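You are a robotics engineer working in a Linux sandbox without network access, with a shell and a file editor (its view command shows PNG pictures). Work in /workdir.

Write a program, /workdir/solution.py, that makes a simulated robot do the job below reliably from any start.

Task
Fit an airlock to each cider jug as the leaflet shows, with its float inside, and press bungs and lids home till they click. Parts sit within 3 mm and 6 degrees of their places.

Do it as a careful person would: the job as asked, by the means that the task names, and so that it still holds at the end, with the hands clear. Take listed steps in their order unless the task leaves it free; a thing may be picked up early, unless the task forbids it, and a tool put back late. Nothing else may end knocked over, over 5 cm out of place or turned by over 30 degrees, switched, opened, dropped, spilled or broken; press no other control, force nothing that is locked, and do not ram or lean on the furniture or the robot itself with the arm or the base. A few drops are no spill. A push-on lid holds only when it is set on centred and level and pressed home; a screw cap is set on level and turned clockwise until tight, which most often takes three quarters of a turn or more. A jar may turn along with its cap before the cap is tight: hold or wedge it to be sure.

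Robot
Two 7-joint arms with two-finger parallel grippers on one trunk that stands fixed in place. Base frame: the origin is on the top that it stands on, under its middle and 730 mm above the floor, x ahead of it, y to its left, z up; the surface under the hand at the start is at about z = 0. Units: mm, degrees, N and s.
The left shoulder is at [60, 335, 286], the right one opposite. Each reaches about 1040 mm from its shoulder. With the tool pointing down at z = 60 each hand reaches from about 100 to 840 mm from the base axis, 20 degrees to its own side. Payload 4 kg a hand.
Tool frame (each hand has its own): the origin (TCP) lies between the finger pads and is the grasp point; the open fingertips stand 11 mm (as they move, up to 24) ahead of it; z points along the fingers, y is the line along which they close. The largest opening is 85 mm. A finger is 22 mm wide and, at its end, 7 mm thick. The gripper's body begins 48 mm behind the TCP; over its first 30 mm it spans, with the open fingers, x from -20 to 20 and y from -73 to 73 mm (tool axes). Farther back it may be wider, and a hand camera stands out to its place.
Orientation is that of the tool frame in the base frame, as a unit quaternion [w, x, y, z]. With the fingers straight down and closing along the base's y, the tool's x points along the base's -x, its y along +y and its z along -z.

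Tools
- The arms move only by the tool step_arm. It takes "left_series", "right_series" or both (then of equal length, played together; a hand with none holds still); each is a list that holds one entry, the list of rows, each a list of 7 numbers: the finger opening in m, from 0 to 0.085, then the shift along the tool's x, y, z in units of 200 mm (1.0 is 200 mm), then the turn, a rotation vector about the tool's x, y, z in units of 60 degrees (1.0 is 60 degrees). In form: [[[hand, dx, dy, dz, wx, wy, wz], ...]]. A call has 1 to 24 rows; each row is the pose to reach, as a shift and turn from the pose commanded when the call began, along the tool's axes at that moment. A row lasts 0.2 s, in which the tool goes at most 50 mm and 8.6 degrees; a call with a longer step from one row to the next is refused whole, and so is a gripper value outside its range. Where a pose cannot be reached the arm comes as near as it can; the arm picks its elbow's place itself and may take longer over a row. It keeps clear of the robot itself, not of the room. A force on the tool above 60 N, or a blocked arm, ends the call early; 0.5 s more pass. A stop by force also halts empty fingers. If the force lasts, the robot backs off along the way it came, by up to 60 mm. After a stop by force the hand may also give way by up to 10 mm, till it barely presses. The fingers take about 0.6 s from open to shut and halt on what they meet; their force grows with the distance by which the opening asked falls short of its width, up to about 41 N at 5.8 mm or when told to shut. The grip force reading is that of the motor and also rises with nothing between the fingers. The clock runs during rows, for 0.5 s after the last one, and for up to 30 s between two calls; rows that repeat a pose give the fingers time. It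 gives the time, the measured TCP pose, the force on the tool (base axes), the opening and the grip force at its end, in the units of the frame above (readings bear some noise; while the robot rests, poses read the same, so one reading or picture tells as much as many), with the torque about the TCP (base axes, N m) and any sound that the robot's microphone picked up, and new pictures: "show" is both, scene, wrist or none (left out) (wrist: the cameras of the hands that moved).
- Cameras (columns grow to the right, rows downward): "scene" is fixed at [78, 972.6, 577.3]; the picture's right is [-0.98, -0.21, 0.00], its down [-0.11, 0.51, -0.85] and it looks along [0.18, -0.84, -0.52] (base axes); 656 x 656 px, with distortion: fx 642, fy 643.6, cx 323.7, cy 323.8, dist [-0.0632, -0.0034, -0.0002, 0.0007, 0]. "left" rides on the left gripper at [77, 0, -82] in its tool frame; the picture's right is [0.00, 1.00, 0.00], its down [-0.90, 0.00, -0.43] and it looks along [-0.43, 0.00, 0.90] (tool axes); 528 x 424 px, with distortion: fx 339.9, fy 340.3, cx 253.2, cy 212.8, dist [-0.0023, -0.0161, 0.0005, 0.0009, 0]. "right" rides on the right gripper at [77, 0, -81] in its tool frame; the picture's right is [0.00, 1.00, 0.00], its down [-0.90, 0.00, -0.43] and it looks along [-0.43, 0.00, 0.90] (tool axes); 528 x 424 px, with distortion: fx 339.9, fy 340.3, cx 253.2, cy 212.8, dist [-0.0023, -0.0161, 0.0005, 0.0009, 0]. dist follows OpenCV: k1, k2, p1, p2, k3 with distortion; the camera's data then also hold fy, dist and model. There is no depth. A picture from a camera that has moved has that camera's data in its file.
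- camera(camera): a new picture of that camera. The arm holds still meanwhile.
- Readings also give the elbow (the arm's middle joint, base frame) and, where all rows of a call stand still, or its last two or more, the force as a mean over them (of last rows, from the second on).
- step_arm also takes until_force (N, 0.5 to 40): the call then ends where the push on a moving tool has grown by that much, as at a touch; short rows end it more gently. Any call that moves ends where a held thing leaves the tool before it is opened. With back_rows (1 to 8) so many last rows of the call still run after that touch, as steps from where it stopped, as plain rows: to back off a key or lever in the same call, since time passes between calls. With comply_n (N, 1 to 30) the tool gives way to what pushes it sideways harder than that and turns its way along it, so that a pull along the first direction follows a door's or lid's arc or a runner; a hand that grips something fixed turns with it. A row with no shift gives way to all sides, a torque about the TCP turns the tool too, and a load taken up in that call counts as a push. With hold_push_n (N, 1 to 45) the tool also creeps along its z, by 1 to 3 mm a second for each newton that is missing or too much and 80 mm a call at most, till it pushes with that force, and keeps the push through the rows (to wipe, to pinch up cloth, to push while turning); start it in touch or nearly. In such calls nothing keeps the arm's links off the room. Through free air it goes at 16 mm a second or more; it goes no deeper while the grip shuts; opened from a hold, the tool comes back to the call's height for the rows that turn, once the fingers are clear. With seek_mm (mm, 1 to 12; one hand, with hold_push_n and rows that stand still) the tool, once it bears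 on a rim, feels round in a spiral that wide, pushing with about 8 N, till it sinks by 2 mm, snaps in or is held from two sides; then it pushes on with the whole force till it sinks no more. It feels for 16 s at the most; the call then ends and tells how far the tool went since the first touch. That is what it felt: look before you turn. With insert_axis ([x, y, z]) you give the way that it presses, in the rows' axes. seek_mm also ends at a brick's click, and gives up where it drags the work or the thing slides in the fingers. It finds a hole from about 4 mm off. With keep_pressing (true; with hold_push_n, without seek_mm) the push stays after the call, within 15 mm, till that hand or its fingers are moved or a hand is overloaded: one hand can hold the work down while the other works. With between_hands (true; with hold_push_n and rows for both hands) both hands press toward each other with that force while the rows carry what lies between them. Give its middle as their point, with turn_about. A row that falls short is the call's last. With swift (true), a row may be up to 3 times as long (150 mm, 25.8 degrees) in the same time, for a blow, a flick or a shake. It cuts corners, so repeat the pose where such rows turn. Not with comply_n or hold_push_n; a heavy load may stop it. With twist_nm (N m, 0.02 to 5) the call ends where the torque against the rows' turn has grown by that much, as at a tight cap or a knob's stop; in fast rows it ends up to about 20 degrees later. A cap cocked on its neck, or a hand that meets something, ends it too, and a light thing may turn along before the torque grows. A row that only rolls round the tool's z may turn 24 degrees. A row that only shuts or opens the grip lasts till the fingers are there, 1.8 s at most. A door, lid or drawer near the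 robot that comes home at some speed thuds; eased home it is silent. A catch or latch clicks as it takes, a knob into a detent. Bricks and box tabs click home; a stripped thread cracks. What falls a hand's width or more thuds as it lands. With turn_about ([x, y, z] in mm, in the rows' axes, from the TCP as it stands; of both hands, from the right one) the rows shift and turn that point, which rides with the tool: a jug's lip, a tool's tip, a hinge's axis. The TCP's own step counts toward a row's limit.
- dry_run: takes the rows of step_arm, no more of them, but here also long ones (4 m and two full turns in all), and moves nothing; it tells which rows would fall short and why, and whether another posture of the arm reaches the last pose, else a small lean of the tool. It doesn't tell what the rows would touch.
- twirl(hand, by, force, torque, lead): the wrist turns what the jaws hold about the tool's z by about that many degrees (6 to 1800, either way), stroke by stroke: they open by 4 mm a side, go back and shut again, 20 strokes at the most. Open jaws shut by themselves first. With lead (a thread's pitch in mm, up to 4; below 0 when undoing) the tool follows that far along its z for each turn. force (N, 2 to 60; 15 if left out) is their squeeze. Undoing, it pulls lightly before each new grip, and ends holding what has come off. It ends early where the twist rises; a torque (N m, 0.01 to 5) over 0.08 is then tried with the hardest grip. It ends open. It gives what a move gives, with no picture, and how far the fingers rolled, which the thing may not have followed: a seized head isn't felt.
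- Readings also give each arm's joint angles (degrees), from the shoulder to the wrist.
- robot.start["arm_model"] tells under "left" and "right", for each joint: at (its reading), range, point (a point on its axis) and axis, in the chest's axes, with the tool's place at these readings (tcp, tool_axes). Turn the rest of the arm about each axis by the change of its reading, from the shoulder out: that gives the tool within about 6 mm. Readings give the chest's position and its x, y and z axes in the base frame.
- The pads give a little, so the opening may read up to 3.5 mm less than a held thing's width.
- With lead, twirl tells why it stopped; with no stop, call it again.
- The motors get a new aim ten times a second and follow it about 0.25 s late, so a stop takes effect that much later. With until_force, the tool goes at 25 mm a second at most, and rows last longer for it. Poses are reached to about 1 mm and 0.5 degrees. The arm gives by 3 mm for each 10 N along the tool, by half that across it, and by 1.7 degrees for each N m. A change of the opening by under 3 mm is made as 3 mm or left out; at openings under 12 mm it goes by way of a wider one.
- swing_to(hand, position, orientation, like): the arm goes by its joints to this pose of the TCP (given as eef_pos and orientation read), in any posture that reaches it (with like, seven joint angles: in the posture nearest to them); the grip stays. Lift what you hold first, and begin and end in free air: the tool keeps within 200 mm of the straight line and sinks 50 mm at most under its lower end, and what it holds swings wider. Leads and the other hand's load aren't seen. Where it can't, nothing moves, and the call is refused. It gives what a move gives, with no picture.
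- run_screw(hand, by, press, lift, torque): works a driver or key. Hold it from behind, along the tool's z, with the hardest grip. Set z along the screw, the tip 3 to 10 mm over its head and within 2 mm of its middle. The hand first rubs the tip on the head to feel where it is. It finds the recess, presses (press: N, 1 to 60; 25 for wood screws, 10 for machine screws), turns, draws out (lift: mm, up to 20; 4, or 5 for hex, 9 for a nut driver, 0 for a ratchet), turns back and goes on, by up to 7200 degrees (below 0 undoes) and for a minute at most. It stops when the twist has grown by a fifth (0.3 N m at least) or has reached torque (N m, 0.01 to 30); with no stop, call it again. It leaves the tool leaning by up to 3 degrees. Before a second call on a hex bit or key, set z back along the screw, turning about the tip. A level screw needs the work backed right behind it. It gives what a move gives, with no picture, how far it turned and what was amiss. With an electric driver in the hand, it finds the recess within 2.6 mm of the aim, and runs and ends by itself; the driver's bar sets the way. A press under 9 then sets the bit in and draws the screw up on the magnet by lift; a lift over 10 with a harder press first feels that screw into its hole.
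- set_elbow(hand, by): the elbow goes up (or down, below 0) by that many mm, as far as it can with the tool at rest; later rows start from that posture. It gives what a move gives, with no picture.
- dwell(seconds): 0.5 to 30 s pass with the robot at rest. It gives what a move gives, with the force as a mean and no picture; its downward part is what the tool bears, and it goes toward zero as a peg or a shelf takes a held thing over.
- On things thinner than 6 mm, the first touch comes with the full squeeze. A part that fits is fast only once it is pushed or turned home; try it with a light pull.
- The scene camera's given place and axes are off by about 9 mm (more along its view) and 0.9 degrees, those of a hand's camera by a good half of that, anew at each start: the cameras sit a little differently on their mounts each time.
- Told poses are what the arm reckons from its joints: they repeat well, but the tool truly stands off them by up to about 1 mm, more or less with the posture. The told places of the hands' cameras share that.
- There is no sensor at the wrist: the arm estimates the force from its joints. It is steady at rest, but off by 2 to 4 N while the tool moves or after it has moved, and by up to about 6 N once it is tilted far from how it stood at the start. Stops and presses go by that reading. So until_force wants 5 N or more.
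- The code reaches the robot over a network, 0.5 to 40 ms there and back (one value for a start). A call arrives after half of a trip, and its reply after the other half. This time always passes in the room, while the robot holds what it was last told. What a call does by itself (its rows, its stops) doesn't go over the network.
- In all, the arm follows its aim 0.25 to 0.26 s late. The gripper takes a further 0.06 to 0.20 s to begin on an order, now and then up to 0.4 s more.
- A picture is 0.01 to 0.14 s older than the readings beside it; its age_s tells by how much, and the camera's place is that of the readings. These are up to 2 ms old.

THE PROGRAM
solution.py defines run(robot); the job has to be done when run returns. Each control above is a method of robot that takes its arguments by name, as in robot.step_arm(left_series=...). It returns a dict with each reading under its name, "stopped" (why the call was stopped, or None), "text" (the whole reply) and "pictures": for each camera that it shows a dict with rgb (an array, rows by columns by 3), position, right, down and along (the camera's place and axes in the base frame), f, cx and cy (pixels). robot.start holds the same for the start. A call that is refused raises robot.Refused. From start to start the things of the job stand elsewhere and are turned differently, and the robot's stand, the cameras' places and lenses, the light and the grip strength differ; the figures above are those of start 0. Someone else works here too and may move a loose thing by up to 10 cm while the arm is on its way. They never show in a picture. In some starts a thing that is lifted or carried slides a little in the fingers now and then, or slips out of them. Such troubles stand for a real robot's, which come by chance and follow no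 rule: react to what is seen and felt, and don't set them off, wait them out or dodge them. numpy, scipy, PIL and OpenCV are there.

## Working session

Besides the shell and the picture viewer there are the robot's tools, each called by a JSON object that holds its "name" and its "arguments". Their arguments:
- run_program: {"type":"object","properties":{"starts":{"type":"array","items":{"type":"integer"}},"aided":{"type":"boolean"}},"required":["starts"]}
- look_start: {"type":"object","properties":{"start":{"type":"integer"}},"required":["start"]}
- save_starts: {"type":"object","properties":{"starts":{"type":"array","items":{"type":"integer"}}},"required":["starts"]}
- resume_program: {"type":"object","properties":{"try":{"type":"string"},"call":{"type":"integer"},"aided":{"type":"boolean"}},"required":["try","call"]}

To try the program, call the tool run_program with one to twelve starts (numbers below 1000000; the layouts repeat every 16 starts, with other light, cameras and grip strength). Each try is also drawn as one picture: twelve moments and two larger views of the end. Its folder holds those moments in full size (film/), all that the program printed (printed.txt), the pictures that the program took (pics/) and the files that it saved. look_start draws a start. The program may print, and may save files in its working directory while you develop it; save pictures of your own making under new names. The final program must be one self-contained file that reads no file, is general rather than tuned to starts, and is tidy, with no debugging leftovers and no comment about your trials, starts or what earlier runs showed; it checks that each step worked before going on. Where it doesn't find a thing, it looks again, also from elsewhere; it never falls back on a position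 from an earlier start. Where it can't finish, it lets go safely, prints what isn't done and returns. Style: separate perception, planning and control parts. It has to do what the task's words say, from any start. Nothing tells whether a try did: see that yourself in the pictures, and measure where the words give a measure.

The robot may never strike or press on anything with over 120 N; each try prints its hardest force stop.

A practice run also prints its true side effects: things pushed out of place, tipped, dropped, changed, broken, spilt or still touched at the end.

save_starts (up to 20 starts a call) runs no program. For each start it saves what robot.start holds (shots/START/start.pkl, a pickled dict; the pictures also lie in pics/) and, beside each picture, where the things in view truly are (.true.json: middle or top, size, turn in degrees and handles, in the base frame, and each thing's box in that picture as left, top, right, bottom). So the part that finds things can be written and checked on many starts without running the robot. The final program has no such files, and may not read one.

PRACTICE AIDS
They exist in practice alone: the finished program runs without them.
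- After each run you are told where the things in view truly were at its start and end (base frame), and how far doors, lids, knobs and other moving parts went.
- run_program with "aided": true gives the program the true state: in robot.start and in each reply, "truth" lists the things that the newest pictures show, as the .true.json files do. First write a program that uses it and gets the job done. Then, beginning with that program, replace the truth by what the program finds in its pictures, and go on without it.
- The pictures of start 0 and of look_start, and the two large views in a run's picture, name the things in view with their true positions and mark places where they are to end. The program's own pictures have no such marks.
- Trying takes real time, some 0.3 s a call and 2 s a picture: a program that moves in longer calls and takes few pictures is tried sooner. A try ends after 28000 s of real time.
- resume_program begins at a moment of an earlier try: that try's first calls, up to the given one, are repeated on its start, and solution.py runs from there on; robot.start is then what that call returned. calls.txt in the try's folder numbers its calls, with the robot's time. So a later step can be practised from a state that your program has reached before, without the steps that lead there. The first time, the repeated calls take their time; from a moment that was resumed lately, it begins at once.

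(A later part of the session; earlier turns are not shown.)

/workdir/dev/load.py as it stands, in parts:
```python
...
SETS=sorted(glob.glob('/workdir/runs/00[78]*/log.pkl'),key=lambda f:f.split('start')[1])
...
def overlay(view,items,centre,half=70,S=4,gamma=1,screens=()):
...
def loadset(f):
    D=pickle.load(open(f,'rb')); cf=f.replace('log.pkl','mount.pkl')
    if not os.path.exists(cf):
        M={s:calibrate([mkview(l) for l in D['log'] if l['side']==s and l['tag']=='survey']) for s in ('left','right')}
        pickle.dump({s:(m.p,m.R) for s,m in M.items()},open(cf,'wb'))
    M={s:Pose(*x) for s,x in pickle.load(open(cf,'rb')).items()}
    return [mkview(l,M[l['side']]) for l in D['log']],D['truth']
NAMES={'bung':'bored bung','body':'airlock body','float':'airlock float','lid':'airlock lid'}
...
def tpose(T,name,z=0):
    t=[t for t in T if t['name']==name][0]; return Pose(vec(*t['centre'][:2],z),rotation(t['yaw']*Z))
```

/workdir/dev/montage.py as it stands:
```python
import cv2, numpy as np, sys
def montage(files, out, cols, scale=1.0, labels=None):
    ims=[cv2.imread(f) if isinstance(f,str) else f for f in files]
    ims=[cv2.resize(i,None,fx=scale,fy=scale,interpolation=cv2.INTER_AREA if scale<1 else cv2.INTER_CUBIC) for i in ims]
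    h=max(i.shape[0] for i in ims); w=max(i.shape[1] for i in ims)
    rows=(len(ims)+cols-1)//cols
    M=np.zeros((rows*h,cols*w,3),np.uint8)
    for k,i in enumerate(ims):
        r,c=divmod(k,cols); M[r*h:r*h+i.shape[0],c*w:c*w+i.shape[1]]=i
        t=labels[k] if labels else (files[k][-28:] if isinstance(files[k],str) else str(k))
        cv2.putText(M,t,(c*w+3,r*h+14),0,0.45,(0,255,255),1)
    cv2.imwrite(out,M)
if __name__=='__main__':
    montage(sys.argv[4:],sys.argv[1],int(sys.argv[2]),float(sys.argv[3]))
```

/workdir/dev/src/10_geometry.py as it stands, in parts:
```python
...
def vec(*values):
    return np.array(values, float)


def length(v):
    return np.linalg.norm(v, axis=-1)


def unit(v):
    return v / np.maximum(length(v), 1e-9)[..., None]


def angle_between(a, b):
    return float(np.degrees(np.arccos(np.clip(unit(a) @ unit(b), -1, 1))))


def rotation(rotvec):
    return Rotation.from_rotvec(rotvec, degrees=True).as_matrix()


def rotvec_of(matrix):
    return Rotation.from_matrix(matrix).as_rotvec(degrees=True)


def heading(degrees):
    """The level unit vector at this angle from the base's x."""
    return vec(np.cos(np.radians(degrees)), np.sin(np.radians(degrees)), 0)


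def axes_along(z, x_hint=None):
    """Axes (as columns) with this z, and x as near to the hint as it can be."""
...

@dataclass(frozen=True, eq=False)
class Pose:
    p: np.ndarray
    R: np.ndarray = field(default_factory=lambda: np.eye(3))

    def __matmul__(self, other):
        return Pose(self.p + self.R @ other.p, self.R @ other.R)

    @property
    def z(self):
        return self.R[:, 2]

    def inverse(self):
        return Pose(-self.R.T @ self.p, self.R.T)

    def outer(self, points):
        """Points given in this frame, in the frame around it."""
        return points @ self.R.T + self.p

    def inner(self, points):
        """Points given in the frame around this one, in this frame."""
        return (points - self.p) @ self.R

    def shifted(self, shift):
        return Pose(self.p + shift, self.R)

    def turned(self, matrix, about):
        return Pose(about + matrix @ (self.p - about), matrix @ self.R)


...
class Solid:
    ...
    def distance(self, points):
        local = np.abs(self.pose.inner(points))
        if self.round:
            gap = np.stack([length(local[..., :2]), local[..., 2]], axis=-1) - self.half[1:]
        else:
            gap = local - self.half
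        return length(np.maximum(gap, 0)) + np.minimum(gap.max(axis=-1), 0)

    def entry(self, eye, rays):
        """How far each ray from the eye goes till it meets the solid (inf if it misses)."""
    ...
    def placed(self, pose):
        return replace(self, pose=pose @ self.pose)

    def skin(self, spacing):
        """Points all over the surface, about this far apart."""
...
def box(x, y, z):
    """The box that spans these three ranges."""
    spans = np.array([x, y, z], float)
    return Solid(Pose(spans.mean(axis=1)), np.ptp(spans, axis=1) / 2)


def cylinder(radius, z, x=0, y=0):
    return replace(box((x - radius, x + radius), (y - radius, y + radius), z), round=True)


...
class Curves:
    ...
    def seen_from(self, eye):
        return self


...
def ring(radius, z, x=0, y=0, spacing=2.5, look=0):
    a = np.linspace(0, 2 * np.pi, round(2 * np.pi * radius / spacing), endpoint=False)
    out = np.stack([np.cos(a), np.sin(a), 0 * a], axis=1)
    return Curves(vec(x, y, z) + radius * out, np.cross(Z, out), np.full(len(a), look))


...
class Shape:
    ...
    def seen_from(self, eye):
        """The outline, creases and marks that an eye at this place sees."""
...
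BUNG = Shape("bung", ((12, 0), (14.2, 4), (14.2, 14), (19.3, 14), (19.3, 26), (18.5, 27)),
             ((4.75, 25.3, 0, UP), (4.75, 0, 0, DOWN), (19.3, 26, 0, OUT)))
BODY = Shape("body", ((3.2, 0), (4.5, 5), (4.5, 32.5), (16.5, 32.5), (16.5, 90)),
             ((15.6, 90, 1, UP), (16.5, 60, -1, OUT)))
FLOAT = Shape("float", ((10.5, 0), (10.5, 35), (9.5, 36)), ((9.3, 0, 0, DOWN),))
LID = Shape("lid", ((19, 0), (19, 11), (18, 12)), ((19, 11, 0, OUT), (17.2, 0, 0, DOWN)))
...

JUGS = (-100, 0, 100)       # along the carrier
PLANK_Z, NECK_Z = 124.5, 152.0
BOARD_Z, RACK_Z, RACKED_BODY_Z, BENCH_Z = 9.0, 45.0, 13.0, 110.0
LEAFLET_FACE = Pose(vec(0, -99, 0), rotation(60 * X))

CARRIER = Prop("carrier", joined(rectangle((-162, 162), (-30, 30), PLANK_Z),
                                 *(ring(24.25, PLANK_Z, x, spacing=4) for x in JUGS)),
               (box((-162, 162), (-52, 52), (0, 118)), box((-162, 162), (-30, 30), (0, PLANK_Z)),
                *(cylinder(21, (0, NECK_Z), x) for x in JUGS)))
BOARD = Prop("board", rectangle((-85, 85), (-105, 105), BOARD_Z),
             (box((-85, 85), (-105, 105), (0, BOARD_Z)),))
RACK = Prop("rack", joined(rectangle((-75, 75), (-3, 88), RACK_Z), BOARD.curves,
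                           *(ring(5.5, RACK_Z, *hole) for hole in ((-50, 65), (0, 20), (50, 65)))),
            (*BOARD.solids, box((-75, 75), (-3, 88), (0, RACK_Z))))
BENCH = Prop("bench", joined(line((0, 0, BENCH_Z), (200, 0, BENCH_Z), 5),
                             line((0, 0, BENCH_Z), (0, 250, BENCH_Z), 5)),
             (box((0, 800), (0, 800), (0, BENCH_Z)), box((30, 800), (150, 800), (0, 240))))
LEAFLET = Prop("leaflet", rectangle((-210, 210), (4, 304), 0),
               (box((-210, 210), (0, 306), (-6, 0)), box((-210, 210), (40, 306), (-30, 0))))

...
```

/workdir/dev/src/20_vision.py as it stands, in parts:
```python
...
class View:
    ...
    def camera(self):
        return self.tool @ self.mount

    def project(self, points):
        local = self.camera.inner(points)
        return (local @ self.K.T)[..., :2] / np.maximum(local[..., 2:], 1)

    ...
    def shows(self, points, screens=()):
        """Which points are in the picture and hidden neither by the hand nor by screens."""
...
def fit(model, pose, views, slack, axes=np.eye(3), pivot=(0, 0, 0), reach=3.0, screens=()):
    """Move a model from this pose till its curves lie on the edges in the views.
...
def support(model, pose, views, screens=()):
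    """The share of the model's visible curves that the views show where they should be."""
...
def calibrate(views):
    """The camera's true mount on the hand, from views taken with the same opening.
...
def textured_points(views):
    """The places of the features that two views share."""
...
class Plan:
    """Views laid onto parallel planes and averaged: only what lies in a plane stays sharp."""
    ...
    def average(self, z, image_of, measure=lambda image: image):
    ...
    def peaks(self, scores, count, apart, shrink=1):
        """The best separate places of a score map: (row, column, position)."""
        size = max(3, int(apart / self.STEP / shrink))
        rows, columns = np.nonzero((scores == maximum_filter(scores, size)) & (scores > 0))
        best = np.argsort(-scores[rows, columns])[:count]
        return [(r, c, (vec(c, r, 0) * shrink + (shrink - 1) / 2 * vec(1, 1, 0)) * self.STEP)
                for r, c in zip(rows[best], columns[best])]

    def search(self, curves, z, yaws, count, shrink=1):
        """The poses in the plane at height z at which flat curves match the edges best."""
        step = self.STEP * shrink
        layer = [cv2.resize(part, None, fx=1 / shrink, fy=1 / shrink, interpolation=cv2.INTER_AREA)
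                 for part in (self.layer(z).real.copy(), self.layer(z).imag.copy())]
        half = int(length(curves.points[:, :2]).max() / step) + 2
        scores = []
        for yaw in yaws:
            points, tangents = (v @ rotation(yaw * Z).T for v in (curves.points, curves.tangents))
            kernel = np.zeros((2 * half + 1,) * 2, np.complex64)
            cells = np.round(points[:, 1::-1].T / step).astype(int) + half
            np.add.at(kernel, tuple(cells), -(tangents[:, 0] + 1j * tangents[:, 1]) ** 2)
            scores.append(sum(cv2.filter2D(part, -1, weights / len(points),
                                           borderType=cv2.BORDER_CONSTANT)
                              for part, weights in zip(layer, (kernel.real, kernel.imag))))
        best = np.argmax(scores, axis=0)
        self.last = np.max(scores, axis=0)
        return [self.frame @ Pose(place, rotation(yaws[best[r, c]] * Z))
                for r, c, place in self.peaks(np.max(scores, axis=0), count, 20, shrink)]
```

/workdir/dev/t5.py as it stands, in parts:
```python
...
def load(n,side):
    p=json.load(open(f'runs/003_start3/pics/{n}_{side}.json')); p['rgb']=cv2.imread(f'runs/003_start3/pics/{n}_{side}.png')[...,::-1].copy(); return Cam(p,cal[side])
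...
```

```bash
cd /workdir; python - <<'E'
s=open('dev/src/10_geometry.py').read()
s=s.replace("LEAFLET_FACE = Pose(vec(0, -99, 0), rotation(60 * X))","LEAFLET_SLOPE = 60.0")
s=s.replace('''(box((-210, 210), (0, 306), (-6, 0)), box((-210, 210), (40, 306), (-30, 0))))''','''(box((-210, 210), (0, 306), (-170, 0)),))''')
s=s.replace('''    @property
    def middle(self):
        return vec(0, 0, self.height / 2)
''','''    @property
    def middle(self):
        return vec(0, 0, self.height / 2)

    @property
    def solids(self):
        """One cylinder for the wide top, and one for the narrow foot if there is one."""
        shoulder = min(h for r, h in self.profile if r == self.radius)
        top = cylinder(self.radius, (shoulder, self.height))
        if shoulder == 0:
            return (top,)
        return top, cylinder(max(r for r, h in self.profile if h < shoulder), (0, shoulder))

    def resting(self, place, axis):
        """The pose with this axis, its middle over the place and its lowest point level with it."""
        pose = Pose(-axis * self.height / 2, axes_along(axis))
        lowest = min(h * axis[2] - r * length(axis[:2]) for r, h in self.profile) + pose.p[2]
        return pose.shifted(place - lowest * Z)
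''')
s=s.replace('''JUGS = (-100''','''@dataclass(eq=False)
class Thing:
    """A shape or a prop at a place."""
    model: object
    pose: Pose
    score: float = 0.0

    @property
    def solids(self):
        return [solid.placed(self.pose) for solid in self.model.solids]

    @property
    def middle(self):
        return self.pose.outer(self.model.middle)


JUGS = (-100''')
open('dev/src/10_geometry.py','w').write(s)
s=open('dev/src/20_vision.py').read()
s=s.replace("        self.last = np.max(scores, axis=0)\n","")
s+='''    def blobs(self, likeness, z, radius, count):
        """The places at height z where discs of a colour lie."""
        share = self.average(z, lambda view: likeness(view.rgb).astype(np.float32)).real.copy()
        inner, outer = (cv2.GaussianBlur(share, (0, 0), k * radius / self.STEP) for k in (0.4, 1.2))
        return [self.frame.outer(place) for _, _, place
                in self.peaks(np.where(inner > 0.3, inner - outer, 0), count, 2 * radius)]


'''
s=s.replace('''count, 20, shrink)]


    def blobs''','''count, 20, shrink)]

    def blobs''')
open('dev/src/20_vision.py','w').write(s)
E
cat > dev/src/30_scene.py <<'E'
# ======================================================================================
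# Perception: finding the props and the parts
# ======================================================================================

TABLE_X, TABLE_Y = (20, 760), (-740, 900)
LEVEL = (4, 4, 1.5, 0, 0, 2)


def best_fit(model, poses, views, slack, reach, **how):
    """The best supported of the fits that begin at these poses, or None without any."""
    fits = [fit(model, pose, views, slack, reach=reach, **how) for pose in poses]
    things = [Thing(model, pose, support(model, pose, views, how.get("screens", ())))
              for pose in fits]
    return max(things, key=lambda thing: thing.score, default=None)


def find_carrier(plan):
    poses = plan.search(CARRIER.curves, PLANK_Z, np.arange(0, 180, 2.0), 3, shrink=3)
    return best_fit(CARRIER, poses, plan.views, LEVEL, 5)


def find_leaflet(views, others):
    """The leaflet's print gives many points on its leaning face; its outline does the rest."""
    points = textured_points(views)
    points = points[(points[:, 2] > 20) & (points[:, 2] < 270) & (clearance(points, others) > 25)]
    feet = []
    for yaw in np.arange(0, 360, 1.0):
        face = rotation(yaw * Z) @ rotation(LEAFLET_SLOPE * X)
        depths = points @ face[:, 2]
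        close = np.abs(depths - depths[::3, None]) < 3
        feet += [(row.sum(), face, points[row]) for row in close[np.argsort(-close.sum(1))[:1]]]
    count, face, on_face = max(feet, key=lambda foot: foot[0], default=(0, None, None))
    if count < 12:
        return None
    middle = np.median(on_face, axis=0)
    middle += face[:, 2] * np.median((on_face - middle) @ face[:, 2])
    frame = Pose(middle - face[:, 1] * middle[2] / face[2, 1], face)
    poses = [frame @ Pose(x * X) for x in range(-200, 201, 2)]
    ranked = sorted(poses, key=lambda pose: -support(LEAFLET, pose, views))
    return best_fit(LEAFLET, ranked[:3], views, (4, 4, 0, 0, 0, 1), 4)


def find_props(views):
    """The carrier, the two boards, the leaflet and the bench, as far as they are seen."""
    plan = Plan(views, TABLE_X, TABLE_Y)
    block = RACK.curves[RACK.curves.points[:, 2] == RACK_Z]
    rack = best_fit(RACK, plan.search(block, RACK_Z, np.arange(0, 360, 4.0), 3, shrink=2),
                    views, LEVEL, 5)
    boards = [pose for pose in plan.search(BOARD.curves, BOARD_Z, np.arange(0, 180, 3.0), 12, 3)
              if rack is None or length(pose.p - rack.pose.p) > 150]
    found = [find_carrier(plan), rack, best_fit(BOARD, boards[:3], views, LEVEL, 5),
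             best_fit(BENCH, plan.search(BENCH.curves, BENCH_Z, [0], 2, shrink=2), views,
                      (4, 4, 1, 0, 0, 0), 5)]
    props = [thing for thing in found if thing and thing.score > 0.35]
    leaflet = find_leaflet(views, solids_of(props))
    return {thing.model.name: thing for thing in (*props, leaflet) if thing}


def tint(rgb):
    """How strongly coloured pixels are, and where between red (0) and yellow (1)."""
    r, g, b = np.moveaxis(rgb.astype(np.float32), -1, 0)
    top = np.maximum(np.maximum(r, g), b)
    return (top - np.minimum(np.minimum(r, g), b)) / (top + 10), (g - b) / np.maximum(r - b, 1)


def is_red(rgb):
    strength, yellow = tint(rgb)
    return (strength > 0.5) & (np.abs(yellow) < 0.27) & (rgb[..., 0] > rgb[..., 2])


def is_orange(rgb):
    strength, yellow = tint(rgb)
    return (strength > 0.7) & (yellow > 0.3) & (yellow < 0.72)


def is_pale(rgb):
    return (tint(rgb)[0] < 0.33) & (rgb.max(axis=-1) > 70)


COLOURS = {BUNG: is_orange, BODY: is_pale, FLOAT: is_pale, LID: is_red}


def colour_share(thing, views, screens=()):
    """The share of the part's face that has its colour in the views."""
    core = thing.solids[0]
    points = replace(core, half=0.6 * core.half).skin(6)
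    hits = [np.zeros(10)]
    for view in views:
        columns, rows = np.round(view.project(points[view.shows(points, screens)])).astype(int).T
        hits.append(COLOURS[thing.model](view.rgb[rows, columns]))
    return float(np.concatenate(hits).mean())


def leaning(tilt, yaw):
    return np.cos(np.radians(tilt)) * Z + np.sin(np.radians(tilt)) * heading(yaw)


def guesses(shape, plan, props):
    """Rough poses that are worth a fit, in groups: one group for each spot of the plan."""
    solids = solids_of(props.values())
    groups = []
    if shape in (BUNG, LID):
        tilts = {BUNG: (63, 90), LID: (25,)}[shape]
        axes = [Z, -Z] + [leaning(tilt, yaw) for tilt in tilts
                          for yaw in range(0, 360, 20 if shape is BUNG else 60)]
        for place in plan.blobs(COLOURS[shape], shape.height / 2 + 8, shape.radius, 14):
            place[2] = floor_height(place, solids)
            if place[2] < RACK_Z + 5:
                groups.append([shape.resting(place, axis) for axis in axes])
        return groups
    floors = (0, BOARD_Z, RACKED_BODY_Z) if shape is BODY else (0, BOARD_Z)
    for floor in floors:
        top = ring(shape.radius - 0.5, 0, spacing=1.5)
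        groups += [[Pose(pose.p + floor * Z)]
                   for pose in plan.search(top, floor + shape.height - 0.5, [0], 5)]
    lying = shape.resting(np.zeros(3), X)
    outline = shape.seen_from(lying.inner(2000 * Z))
    outline = Curves(lying.outer(outline.points), outline.tangents @ lying.R.T, outline.look)
    yaws = np.arange(0, 360 if shape is BODY else 180, 7.5)
    for floor in floors[:2]:
        groups += [[pose.shifted(floor * Z) @ lying]
                   for pose in plan.search(outline, floor + shape.radius, yaws, 6)]
    return groups


def nearest_views(point, views, screens, count):
    showing = [view for view in views if view.shows(point, screens)]
    return sorted(showing, key=lambda view: length(view.camera.p - point))[:count]


def settle(shape, poses, views, screens):
    """Fit a part to the views, beginning at the likeliest few of these poses."""
    views = nearest_views(poses[0].outer(shape.middle), views, screens, 5)
    if not views:
        return None
    how = dict(pivot=shape.middle, screens=screens)
    if len(poses) > 3:
        rough = [best_fit(shape, [pose], views[:2], (3, 3, 1, 3, 3, 6), 3, **how) for pose in poses]
        poses = [thing.pose for thing in sorted(rough, key=lambda thing: -thing.score)[:3]]
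    part = best_fit(shape, poses, views, (3, 3, 2, 2, 2, 5), 3, **how)
    part.colour = colour_share(part, views, screens)
    part.views = len(views)
    return part


def find_parts(shape, plan, props):
    """The parts of this shape that the plan shows, best seen first."""
    screens = solids_of(props.values())
    fits = [settle(shape, poses, plan.views, screens) for poses in guesses(shape, plan, props)]
    parts = []
    for part in sorted(filter(None, fits), key=lambda part: -part.score):
        if all(length(part.middle - other.middle) > shape.radius for other in parts):
            parts.append(part)
    return parts


E
python - <<'E'
s=open('/workdir/dev/src/10_geometry.py').read()
s=s.replace('''@dataclass(frozen=True, eq=False)
class Curves:''','''def solids_of(things):
    return [solid for thing in things for solid in thing.solids]


def clearance(points, solids):
    """How far each point is from the nearest solid; below 0 inside one."""
    gaps = np.full(np.shape(points)[:-1], np.inf)
    for solid in solids:
        gaps = np.minimum(gaps, solid.distance(points))
    return gaps


def floor_height(place, solids):
    """The height of what a thing let down over this place would land on."""
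    above = vec(*place[:2], 1000)
    return max([0.0] + [1000 - float(solid.entry(above, -Z)) for solid in solids])


@dataclass(frozen=True, eq=False)
class Curves:''')
open('/workdir/dev/src/10_geometry.py','w').write(s)
E
cat > dev/t17.py <<'E'
exec(open('/workdir/dev/load.py').read())
for f in [SETS[int(a)] for a in sys.argv[1:]] or SETS:
    V,T=loadset(f); V=[v for v in V if v.tag=='survey']; t0=time.time()
    props=find_props(V); lf=props['leaflet']; tl=tpose(T,'airlock leaflet')
    print(f[-12:-8],list(props),'leaf',tl.inner(lf.pose.p),rotvec_of(tl.R.T@lf.pose.R),'%.2f t %.1f'%(lf.score,time.time()-t0))
    P=Plan(V,TABLE_X,TABLE_Y)
    for sh in (BUNG,BODY,FLOAT,LID):
        t0=time.time(); parts=find_parts(sh,P,props); TT=[t for t in T if t['name']==NAMES[sh.name]]; s=''
        for p in parts[:6]:
            t=min(TT,key=lambda t:length(p.middle-t['centre'])); d=length(p.middle-t['centre'])
            s+=' | %.2f c%.2f v%d '%(p.score,p.colour,p.views)+('OK %.1f t%d/%d'%(d,angle_between(p.pose.z,Z),t['tilt']) if d<5 else 'xx %s t%d'%(p.middle.round().astype(int),angle_between(p.pose.z,Z)))
        print('  %-5s %.0fs'%(sh.name,time.time()-t0),s)
E
(python dev/t17.py 0 1 2 3 4 5 6 > dev/o1.txt &  python dev/t17.py 7 8 9 10 11 12 > dev/o2.txt; wait) 2>&1 | tail; cat dev/o1.txt dev/o2.txt
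```

```text
rt16 ['carrier', 'rack', 'board', 'bench', 'leaflet'] leaf [ -0.97 -97.14   0.  ] [60.    0.09  0.15] 0.66 t 6.3
  bung  9s  | 0.50 c0.87 v5 xx [213 -30  26] t60 | 0.43 c0.59 v5 xx [ 195 -154   28] t92 | 0.39 c0.81 v5 xx [250 -95  29] t89 | 0.38 c0.37 v5 xx [470 267  63] t90 | 0.29 c0.50 v1 xx [ 521 -497   17] t61 | 0.28 c0.32 v2 xx [ 127 -487   18] t89
  body  5s  | 0.74 c0.98 v5 OK 1.7 t90/90 | 0.62 c0.98 v5 OK 1.9 t0/0 | 0.61 c0.98 v5 OK 2.5 t0/0 | 0.48 c0.98 v5 xx [506 481  15] t90 | 0.23 c0.39 v5 xx [361 -57  14] t90 | 0.22 c0.95 v5 xx [ 360 -131   14] t91
  float 3s  | 0.52 c0.88 v5 OK 2.3 t0/0 | 0.50 c0.90 v5 OK 2.1 t0/0 | 0.47 c0.85 v5 OK 2.4 t0/0 | 0.43 c0.00 v5 xx [176 -29   6] t90 | 0.38 c0.00 v1 xx [ 687 -240   20] t89 | 0.32 c0.00 v5 xx [310 -42   9] t89
  lid   2s  | 0.87 c0.96 v5 OK 0.9 t1/0 | 0.79 c0.91 v5 OK 0.6 t1/0 | 0.74 c0.95 v5 OK 0.6 t0/0 | 0.22 c0.39 v2 xx [695 524  14] t24 | 0.20 c0.40 v2 xx [383 870   6] t2 | 0.19 c0.77 v3 xx [546 550   6] t0
rt17 ['carrier', 'rack', 'board', 'bench', 'leaflet'] leaf [  0.16 -99.35   0.  ] [60.   -0.22 -0.38] 0.80 t 6.5
  bung  6s  | 0.82 c0.92 v5 OK 1.0 t1/0 | 0.77 c0.91 v5 OK 0.7 t2/0 | 0.42 c0.86 v5 xx [ 210 -143   19] t90 | 0.34 c0.28 v5 xx [496 209  55] t90
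  body  5s  | 0.71 c0.98 v5 OK 0.9 t0/0 | 0.67 c0.98 v5 OK 1.7 t90/90 | 0.43 c0.98 v5 xx [553 543  16] t92 | 0.40 c0.98 v4 OK 1.6 t89/90 | 0.36 c0.64 v3 xx [583 543  16] t92 | 0.18 c0.87 v5 xx [414 -83  14] t90
  float 3s  | 0.59 c0.89 v5 OK 0.9 t0/0 | 0.58 c0.87 v5 OK 0.9 t0/0 | 0.58 c0.88 v4 OK 1.4 t0/0 | 0.39 c0.48 v5 xx [225 -92   7] t90 | 0.37 c0.00 v5 xx [225 -56   6] t89 | 0.37 c0.65 v5 xx [ 226 -110    8] t89
  lid   2s  | 0.84 c0.95 v5 OK 0.9 t2/0 | 0.84 c0.92 v5 OK 0.9 t1/0 | 0.83 c0.94 v5 OK 0.7 t1/0 | 0.19 c0.46 v4 xx [500 657  13] t24 | 0.14 c0.43 v2 xx [742 555  14] t25 | 0.12 c0.45 v2 xx [648 594   6] t179
rt18 ['carrier', 'rack', 'board', 'bench', 'leaflet'] leaf [ -0.58 -98.38   0.  ] [60.   -0.23 -0.4 ] 0.73 t 6.7
  bung  7s  | 0.78 c0.93 v5 OK 0.8 t0/0 | 0.75 c0.92 v5 OK 0.4 t1/0 | 0.69 c0.96 v5 OK 0.8 t61/63 | 0.37 c0.48 v5 xx [516 227  66] t94 | 0.30 c0.77 v5 xx [516 184  59] t175
  body  5s  | 0.67 c0.98 v5 OK 0.3 t0/0 | 0.65 c0.98 v5 OK 0.4 t0/0 | 0.62 c0.98 v5 OK 0.6 t0/0 | 0.29 c0.25 v5 xx [198 -99  16] t90 | 0.24 c0.41 v5 xx [231 -94  10] t91 | 0.21 c0.49 v5 xx [198 -36  14] t91
  float 3s  | 0.71 c0.90 v4 OK 1.2 t0/0 | 0.67 c0.96 v4 OK 1.2 t0/0 | 0.63 c0.86 v5 OK 0.8 t0/0 | 0.47 c0.00 v5 xx [223 -65   7] t90 | 0.45 c0.01 v5 xx [204 -74  17] t90 | 0.43 c0.75 v5 xx [ 224 -121    7] t89
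  lid   2s  | 0.84 c0.93 v5 OK 0.7 t1/0 | 0.82 c0.96 v5 OK 0.9 t1/0 | 0.76 c0.89 v5 OK 1.1 t25/24 | 0.19 c0.46 v2 xx [743 543  14] t25 | 0.17 c0.46 v4 xx [498 660  12] t25 | 0.15 c0.44 v2 xx [648 596  13] t25
rt19 ['carrier', 'rack', 'board', 'bench', 'leaflet'] leaf [ -0.17 -98.32   0.  ] [60.   -0.01 -0.01] 0.71 t 6.4
  bung  5s  | 0.74 c0.93 v5 OK 0.5 t0/0 | 0.69 c0.92 v5 OK 0.8 t65/63 | 0.39 c0.85 v5 xx [250  14  29] t91
  body  6s  | 0.74 c0.98 v5 OK 0.8 t90/91 | 0.59 c0.98 v5 OK 0.4 t0/0 | 0.51 c0.98 v5 xx [540 559  18] t92 | 0.34 c0.64 v4 xx [571 559  17] t91 | 0.29 c0.98 v5 OK 0.7 t0/0 | 0.20 c0.51 v5 xx [513  51  55] t0
  float 3s  | 0.73 c0.97 v5 OK 0.7 t89/90 | 0.61 c0.92 v4 OK 0.5 t0/0 | 0.57 c0.94 v5 OK 0.8 t0/0 | 0.51 c0.00 v1 xx [ 733 -265   20] t89 | 0.45 c0.77 v5 xx [ 221 -110    6] t89 | 0.37 c0.00 v5 xx [237  12  17] t0
  lid   3s  | 0.81 c0.95 v5 OK 0.6 t1/0 | 0.77 c0.92 v5 OK 1.0 t1/0 | 0.76 c0.93 v5 OK 1.0 t1/0 | 0.17 c0.37 v2 xx [742 546  14] t25 | 0.16 c0.42 v2 xx [499 817  14] t24 | 0.16 c0.45 v2 xx [607 596  14] t25
rt20 ['carrier', 'rack', 'board', 'bench', 'leaflet'] leaf [  0.49 -98.75   0.  ] [60.   -0.08 -0.13] 0.65 t 6.8
  bung  8s  | 0.76 c0.91 v5 OK 1.1 t0/0 | 0.74 c0.91 v5 OK 1.0 t0/0 | 0.73 c0.91 v5 OK 1.3 t1/0 | 0.17 c0.03 v5 xx [330 432  62] t90 | 0.14 c0.14 v5 xx [270 426  62] t90
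  body  6s  | 0.66 c0.98 v5 OK 0.9 t0/0 | 0.57 c0.98 v5 OK 0.6 t0/0 | 0.50 c0.98 v5 OK 1.1 t0/0 | 0.23 c0.01 v5 xx [365 -67  17] t89 | 0.21 c0.00 v5 xx [240 -65  17] t90 | 0.20 c0.05 v5 xx [371 -49  27] t92
  float 3s  | 0.77 c0.96 v5 OK 1.9 t0/0 | 0.63 c0.78 v5 OK 1.2 t0/0 | 0.58 c0.79 v5 OK 1.2 t0/0 | 0.50 c0.04 v5 xx [ 175 -161    7] t88 | 0.44 c0.00 v1 xx [ 686 -242   20] t89 | 0.44 c0.00 v5 xx [175 -30   7] t90
  lid   3s  | 0.79 c0.97 v5 OK 1.3 t1/0 | 0.78 c0.97 v5 OK 1.3 t1/0 | 0.74 c0.97 v5 OK 1.3 t24/20 | 0.23 c0.57 v2 xx [449 749  14] t25 | 0.14 c0.46 v2 xx [616 547   6] t179 | 0.14 c0.78 v3 xx [556 545   7] t179
rt21 ['carrier', 'rack', 'board', 'bench', 'leaflet'] leaf [ -1.04 -98.96   0.  ] [60.   -0.11 -0.19] 0.57 t 7.3
  bung  11s  | 0.79 c0.93 v5 OK 0.9 t0/0 | 0.79 c0.91 v5 OK 0.6 t1/0 | 0.47 c0.71 v5 xx [119 -86  27] t89 | 0.34 c0.43 v5 xx [398 161  64] t90 | 0.27 c0.38 v2 xx [ 135 -470   19] t89 | 0.22 c0.00 v5 xx [278 473  65] t92
  body  5s  | 0.70 c0.98 v5 OK 0.7 t0/0 | 0.63 c0.98 v5 OK 0.8 t1/0 | 0.54 c0.98 v5 OK 0.6 t0/0 | 0.28 c0.00 v1 xx [ 705 -294   27] t90 | 0.28 c0.00 v1 xx [398 874  17] t89 | 0.27 c0.00 v1 xx [398 813  17] t90
  float 3s  | 0.73 c0.90 v5 OK 0.8 t0/0 | 0.64 c0.93 v4 OK 0.9 t0/0 | 0.60 c0.88 v2 OK 0.9 t0/0 | 0.49 c0.62 v5 xx [ 126 -124    6] t89 | 0.42 c0.00 v5 xx [298 482   8] t89 | 0.41 c0.93 v5 xx [ 137 -132    9] t90
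  lid   3s  | 0.86 c0.89 v5 OK 0.9 t1/0 | 0.84 c0.92 v5 OK 0.6 t1/0 | 0.78 c0.88 v5 OK 0.8 t25/25 | 0.25 c0.56 v2 xx [401 758  13] t24 | 0.21 c0.76 v1 xx [401 808  14] t25 | 0.17 c0.46 v2 xx [645 565  14] t24
rt22 ['carrier', 'rack', 'board', 'bench', 'leaflet'] leaf [  0.5 -99.4  -0. ] [60.   -0.13 -0.22] 0.78 t 5.8
  bung  9s  | 0.77 c0.86 v5 OK 1.2 t3/0 | 0.72 c0.63 v5 OK 1.2 t2/0 | 0.69 c0.86 v5 OK 1.4 t64/63 | 0.35 c0.35 v5 xx [498 237  60] t92 | 0.35 c0.54 v5 xx [500 274  65] t89 | 0.13 c0.01 v5 xx [378 450  62] t90
  body  5s  | 0.72 c0.98 v5 OK 1.8 t90/90 | 0.70 c0.98 v5 OK 1.2 t0/0 | 0.52 c0.95 v5 OK 0.8 t0/0 | 0.51 c0.98 v5 xx [379 312  18] t92 | 0.27 c0.81 v5 xx [359 372  23] t92 | 0.24 c0.57 v5 xx [408 -83  14] t90
  float 3s  | 0.77 c0.97 v5 OK 1.5 t0/0 | 0.57 c0.81 v5 OK 2.1 t0/0 | 0.53 c0.86 v4 OK 1.4 t0/0 | 0.44 c0.86 v5 xx [ 224 -112    7] t88 | 0.38 c0.97 v5 xx [372 313  18] t88 | 0.37 c0.69 v5 xx [412  19  10] t90
  lid   3s  | 0.82 c0.94 v5 OK 2.0 t0/0 | 0.80 c0.95 v5 OK 1.9 t0/0 | 0.75 c0.89 v5 OK 1.7 t0/0 | 0.22 c0.42 v4 xx [500 656   5] t177 | 0.20 c0.42 v2 xx [500 791  13] t24 | 0.15 c0.42 v2 xx [742 546  14] t25
rt23 ['carrier', 'rack', 'board', 'bench', 'leaflet'] leaf [ -0.72 -98.02   0.  ] [60.   -0.06 -0.11] 0.73 t 6.3
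  bung  6s  | 0.76 c0.92 v5 OK 0.3 t1/0 | 0.72 c0.85 v5 OK 0.5 t1/0 | 0.63 c0.93 v2 OK 1.0 t64/62 | 0.43 c0.38 v5 xx [475   0  67] t95
  body  5s  | 0.79 c0.98 v5 OK 1.2 t90/90 | 0.71 c0.98 v5 OK 0.5 t90/90 | 0.68 c0.98 v5 OK 0.8 t0/0 | 0.50 c0.98 v5 xx [299  99  16] t89 | 0.50 c0.98 v5 xx [427  86  17] t91 | 0.29 c0.95 v5 xx [434  57  16] t89
  float 3s  | 0.79 c0.97 v5 OK 0.8 t0/0 | 0.62 c0.90 v5 OK 0.3 t0/0 | 0.60 c0.95 v5 OK 1.0 t0/0 | 0.39 c0.24 v2 xx [ 178 -460    9] t90 | 0.36 c0.00 v5 xx [386 256  10] t90 | 0.35 c0.00 v4 xx [ 177 -426    8] t90
  lid   2s  | 0.85 c0.96 v5 OK 0.5 t1/0 | 0.82 c0.97 v5 OK 0.7 t26/27 | 0.76 c0.92 v2 OK 0.7 t2/0 | 0.21 c0.36 v2 xx [392 776  14] t25 | 0.19 c0.44 v2 xx [410 807  13] t24 | 0.16 c0.82 v2 xx [451 669  13] t24
rt25 ['carrier', 'rack', 'board', 'bench', 'leaflet'] leaf [ -0.31 -98.54   0.  ] [60.    0.17  0.3 ] 0.74 t 6.3
  bung  10s  | 0.73 c0.93 v5 OK 1.3 t1/0 | 0.70 c0.92 v5 OK 1.2 t1/0 | 0.37 c0.81 v5 xx [264 -39  28] t91 | 0.32 c0.33 v5 xx [487 131  56] t90 | 0.24 c0.11 v5 xx [386 417  65] t91 | 0.23 c0.43 v2 xx [ 135 -485   20] t90
  body  5s  | 0.80 c0.98 v5 OK 0.9 t90/90 | 0.66 c0.97 v5 OK 0.9 t0/0 | 0.57 c0.98 v5 xx [498 523  15] t89 | 0.57 c0.98 v5 OK 0.8 t89/90 | 0.20 c0.05 v5 xx [421 -98  25] t90 | 0.16 c0.00 v5 xx [ 421 -120   26] t87
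  float 3s  | 0.73 c0.97 v5 OK 1.0 t0/0 | 0.71 c0.96 v5 OK 1.0 t0/0 | 0.67 c0.89 v5 OK 1.9 t0/0 | 0.41 c0.13 v5 xx [ 236 -168    7] t89 | 0.39 c0.00 v5 xx [226 -84   7] t90 | 0.36 c0.00 v4 xx [410 550  10] t89
  lid   3s  | 0.79 c0.97 v5 OK 0.6 t1/0 | 0.79 c0.97 v5 OK 1.4 t0/0 | 0.76 c0.97 v5 OK 1.6 t1/0 | 0.26 c0.46 v4 xx [500 654   6] t0 | 0.20 c0.42 v2 xx [399 875   6] t178 | 0.17 c0.46 v4 xx [500 611   6] t0
rt28 ['carrier', 'rack', 'board', 'bench', 'leaflet'] leaf [ -0.04 -98.05   0.  ] [60.    0.05  0.08] 0.76 t 5.9
  bung  10s  | 0.71 c0.88 v5 OK 1.1 t1/0 | 0.71 c0.89 v4 OK 1.3 t1/0 | 0.45 c0.50 v2 xx [ 172 -452   28] t92 | 0.31 c0.57 v5 xx [355 165  29] t83 | 0.21 c0.44 v2 xx [ 77 572  19] t90 | 0.17 c0.52 v5 xx [ 268 -327   24] t89
  body  5s  | 0.67 c0.94 v5 OK 0.4 t0/0 | 0.61 c0.96 v5 OK 0.6 t0/0 | 0.60 c0.87 v5 OK 0.7 t0/0 | 0.26 c0.00 v2 xx [ 197 -463   13] t90 | 0.25 c0.18 v2 xx [ 190 -446   45] t2 | 0.24 c0.00 v4 xx [ 360 -432   14] t90
  float 3s  | 0.66 c0.97 v5 OK 1.6 t89/90 | 0.49 c0.75 v5 OK 0.6 t0/0 | 0.47 c0.00 v2 xx [ 170 -443   19] t0 | 0.46 c0.74 v5 OK 1.1 t0/0 | 0.43 c0.00 v2 xx [ 168 -459   27] t0 | 0.34 c0.02 v5 xx [390 254   8] t90
  lid   3s  | 0.83 c0.96 v5 OK 0.8 t0/0 | 0.81 c0.97 v5 OK 0.7 t0/0 | 0.79 c0.93 v3 OK 0.8 t0/0 | 0.23 c0.58 v4 xx [450 523  14] t25 | 0.22 c0.66 v4 xx [450 429  13] t24 | 0.21 c0.76 v3 xx [451 355   5] t179
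rt29 ['carrier', 'rack', 'board', 'bench', 'leaflet'] leaf [ -0.78 -98.66   0.  ] [60.   -0.17 -0.29] 0.60 t 6.8
  bung  5s  | 0.75 c0.90 v5 OK 0.6 t1/0 | 0.73 c0.85 v5 OK 0.8 t2/0 | 0.42 c0.32 v5 xx [164   9  28] t88
  body  6s  | 0.64 c0.98 v5 OK 0.6 t0/0 | 0.54 c0.98 v5 OK 0.6 t0/0 | 0.43 c0.98 v4 OK 1.1 t0/0 | 0.31 c0.16 v1 xx [ 698 -221   25] t90 | 0.27 c0.17 v1 xx [ 698 -164   24] t90 | 0.22 c0.35 v5 xx [ 242 -125   16] t90
  float 4s  | 0.74 c0.97 v5 OK 1.0 t0/0 | 0.72 c0.97 v5 OK 0.2 t89/90 | 0.43 c0.94 v4 OK 1.3 t1/0 | 0.40 c0.94 v5 xx [ 126 -110    6] t89 | 0.38 c0.00 v5 xx [166 -54  19] t0 | 0.35 c0.00 v5 xx [ 239 -124   17] t89
  lid   3s  | 0.81 c0.91 v5 OK 0.4 t0/0 | 0.77 c0.87 v5 OK 0.3 t0/0 | 0.76 c0.84 v5 OK 0.6 t1/0 | 0.23 c0.76 v1 xx [401 758  14] t24 | 0.16 c0.44 v2 xx [645 568  14] t25 | 0.04 c0.34 v2 xx [714 555  14] t24
rt30 ['carrier', 'rack', 'board', 'bench', 'leaflet'] leaf [  1.43 -98.71   0.  ] [60.    0.17  0.29] 0.77 t 6.5
  bung  4s  | 0.76 c0.52 v5 OK 1.7 t0/0 | 0.66 c0.97 v5 OK 1.4 t63/62 | 0.39 c0.92 v5 xx [256  52  21] t89
  body  5s  | 0.62 c0.98 v5 OK 1.2 t0/0 | 0.53 c0.98 v5 OK 0.8 t0/0 | 0.46 c0.98 v5 OK 0.5 t0/0 | 0.19 c0.62 v5 xx [431 516  25] t91 | 0.17 c0.98 v5 xx [415 -83  14] t90 | 0.15 c0.97 v5 xx [509 311  24] t90
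  float 3s  | 0.69 c0.97 v5 OK 1.4 t88/90 | 0.69 c0.97 v5 OK 1.1 t0/0 | 0.53 c0.97 v5 OK 1.8 t0/0 | 0.40 c0.84 v5 xx [ 226 -112    6] t89 | 0.36 c0.00 v5 xx [ 193 -119   20] t89 | 0.36 c0.00 v5 xx [285 -45  17] t0
  lid   2s  | 0.78 c0.85 v5 OK 1.4 t1/0 | 0.77 c0.88 v5 OK 1.7 t1/0 | 0.72 c0.84 v5 OK 1.5 t1/0 | 0.21 c0.51 v2 xx [615 598   5] t0 | 0.19 c0.40 v2 xx [743 544  14] t25 | 0.18 c0.62 v3 xx [671 595  13] t24
rt31 ['carrier', 'rack', 'board', 'bench', 'leaflet'] leaf [  0.35 -98.88   0.  ] [60.   -0.03 -0.06] 0.70 t 7.0
  bung  10s  | 0.70 c0.91 v5 OK 0.4 t1/0 | 0.70 c0.92 v5 OK 0.7 t0/0 | 0.65 c0.94 v5 OK 1.7 t66/63 | 0.38 c0.45 v5 xx [443 234  68] t87 | 0.36 c0.38 v5 xx [441 196  57] t88 | 0.21 c0.07 v5 xx [347 454  62] t64
  body  6s  | 0.81 c0.98 v5 OK 1.3 t90/91 | 0.67 c0.98 v5 OK 1.6 t0/0 | 0.58 c0.98 v5 xx [468 577  16] t90 | 0.56 c0.98 v5 OK 1.0 t0/0 | 0.50 c0.54 v3 xx [495 590  21] t92 | 0.23 c0.00 v5 xx [185 -83  11] t92
  float 3s  | 0.75 c0.97 v5 OK 1.1 t0/0 | 0.55 c0.87 v5 OK 1.1 t0/0 | 0.51 c0.79 v5 OK 1.0 t0/0 | 0.48 c0.00 v1 xx [ 689 -263   20] t90 | 0.45 c0.01 v5 xx [ 177 -110    7] t88 | 0.40 c0.00 v5 xx [177 -35   7] t89
  lid   2s  | 0.77 c0.91 v5 OK 0.3 t1/0 | 0.77 c0.97 v5 OK 0.9 t1/0 | 0.73 c0.97 v5 OK 1.3 t1/0 | 0.20 c0.39 v2 xx [694 544  14] t24 | 0.16 c0.54 v4 xx [537 591  14] t25 | 0.15 c0.45 v2 xx [621 595  13] t24
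```

```bash
cd /workdir; df -h /workdir | tail -1
cat > dev/t18.py <<'E'
exec(open('/workdir/dev/load.py').read())
ims=[];lab=[]
for f in SETS:
    V,T=loadset(f); s=f[-12:-8]
    def stat(P):
        px=[]; 
        for v in V:
            ok=v.shows(P)&(length(v.camera.p-P[0])<520)&(unit(v.camera.p-P[0])[2]>.85)
            if ok.any(): u=np.round(v.project(P[ok])).astype(int); px.append(np.r_[np.median(v.lab[u[:,1],u[:,0]],0),np.median(tint(v.rgb[u[:,1],u[:,0]]),1)])
        a=np.array(px); C=np.hypot(a[:,1],a[:,2]); return 'L%2.0f-%2.0f C%2.0f-%2.0f h%2.0f s%.2f-%.2f'%(a[:,0].min(),a[:,0].max(),C.min(),C.max(),np.median(np.degrees(np.arctan2(a[:,2],a[:,1]))),a[:,3].min(),a[:,3].max())
    b=[t for t in T if t['name']=='bored bung' and t['tilt']==0][0]; l=[t for t in T if t['name']=='airlock lid' and t['tilt']==0][0]
    print(s,'bung',stat(ring(12,b['foot_top_z'][1],*b['centre'][:2]).points),'| board',stat(tpose(T,'bung board',9).outer(ring(70,0).points)),'| lid',stat(ring(7,l['foot_top_z'][1],*l['centre'][:2]).points))
    for t in T:
        if t['name']=='airlock float' and t['tilt']>45:
            c=vec(*t['centre']); az={'rt19':180,'rt28':-22,'rt29':-4,'rt30':3}[s]
            for v in sorted([v for v in V if v.shows(c)],key=lambda v:-abs(unit(v.camera.p-c)@heading(az)))[:6]:
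                ims.append(overlay(v,[],c,26,5)); lab.append('%s %.2f'%(s,unit(v.camera.p-c)@heading(az)))
montage(ims,'dev/m0.png',6,1,lab)
E
python dev/t18.py
```

```text
/dev/vda        252G  2.0G   80G   3% /
rt16 bung L46-48 C68-71 h54 s0.94-0.95 | board L58-64 C24-29 h71 s0.38-0.44 | lid L35-45 C71-78 h41 s0.77-0.95
rt17 bung L43-50 C55-72 h57 s0.77-0.95 | board L55-61 C21-29 h82 s0.33-0.43 | lid L33-39 C67-80 h41 s0.84-0.95
rt18 bung L43-47 C63-71 h56 s0.89-0.95 | board L52-58 C25-30 h78 s0.40-0.46 | lid L30-36 C65-74 h41 s0.86-0.94
rt19 bung L40-48 C59-70 h56 s0.80-0.95 | board L50-59 C22-29 h77 s0.36-0.45 | lid L33-43 C65-81 h41 s0.76-0.95
rt20 bung L49-57 C73-79 h53 s0.92-0.95 | board L65-71 C30-33 h69 s0.40-0.45 | lid L35-49 C71-87 h40 s0.82-0.95
rt21 bung L43-53 C61-76 h56 s0.89-0.95 | board L55-62 C25-31 h74 s0.40-0.47 | lid L42-53 C64-89 h42 s0.67-0.95
rt22 bung L53-61 C60-76 h52 s0.67-0.87 | board L57-63 C28-34 h68 s0.44-0.50 | lid L37-48 C77-89 h41 s0.84-0.95
rt23 bung L27-31 C48-54 h52 s0.92-0.92 | board L49-55 C25-31 h74 s0.45-0.51 | lid L28-32 C64-70 h40 s0.90-0.94
rt25 bung L36-45 C58-68 h54 s0.92-0.94 | board L56-63 C27-30 h75 s0.42-0.46 | lid L33-41 C69-79 h41 s0.90-0.94
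rt28 bung L40-47 C62-70 h55 s0.92-0.94 | board L33-39 C30-33 h71 s0.63-0.67 | lid L32-38 C67-76 h41 s0.93-0.94
rt29 bung L51-58 C50-64 h55 s0.66-0.80 | board L47-56 C16-21 h69 s0.29-0.44 | lid L34-45 C50-78 h40 s0.57-0.94
rt30 bung L54-61 C56-71 h57 s0.67-0.91 | board L67-76 C14-20 h89 s0.19-0.27 | lid L38-49 C59-82 h39 s0.64-0.94
rt31 bung L50-53 C73-77 h54 s0.92-0.95 | board L60-66 C29-33 h71 s0.42-0.49 | lid L34-48 C59-76 h40 s0.66-0.94
```

View /workdir/dev/m0.png

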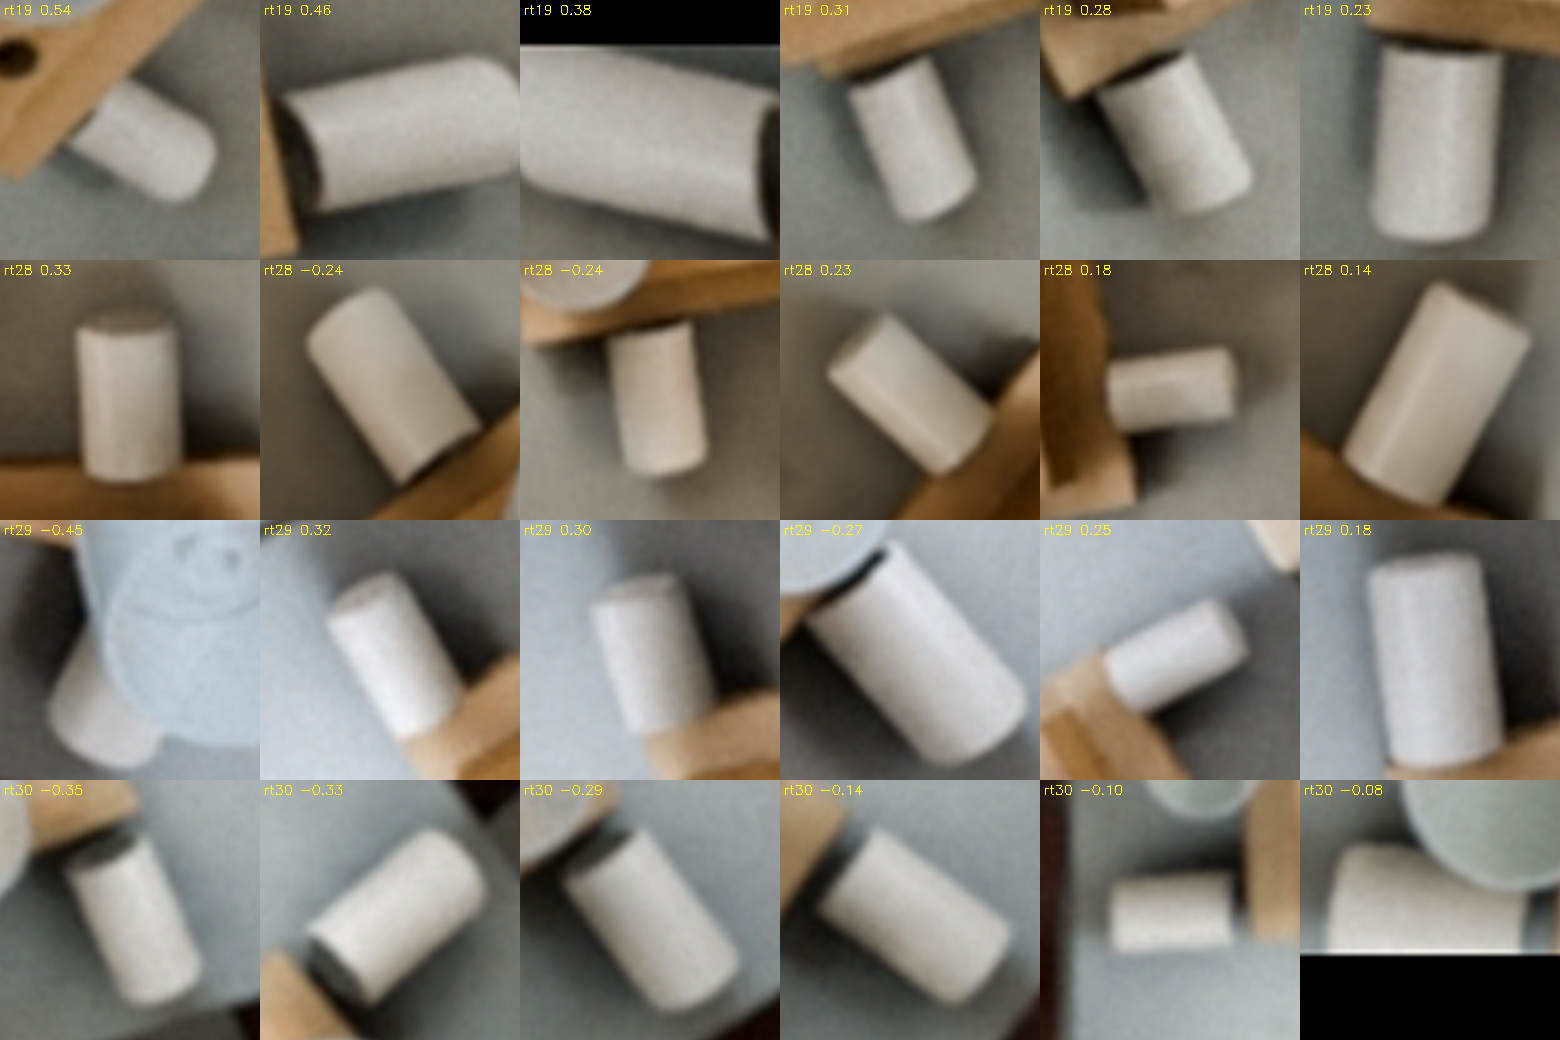

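```bash
cd /workdir; python dev/montage.py dev/m0.png 2 1.2 start0/pics/000_scene.png shots/7/pics/000_scene.png; ls runs/009_start10 runs/009_start10/film | head -30; cat runs/009_start10/calls.txt | head -8
```

```text
runs/009_start10:
calls.txt
film
film.png
log.pkl
pics
printed.txt
solution.py

runs/009_start10/film:
00_0s.png
01_14s.png
02_14s.png
03_21s.png
04_29s.png
05_29s.png
06_34s.png
07_34s.png
08_39s.png
09_45s.png
10_45s.png
11_46s.png
1 0.9 s step_arm
2 1.8 s step_arm
3 13.5 s swing_to
4 21.4 s swing_to
5 23.1 s step_arm
6 23.9 s step_arm
7 29.1 s swing_to
8 30.8 s step_arm
```

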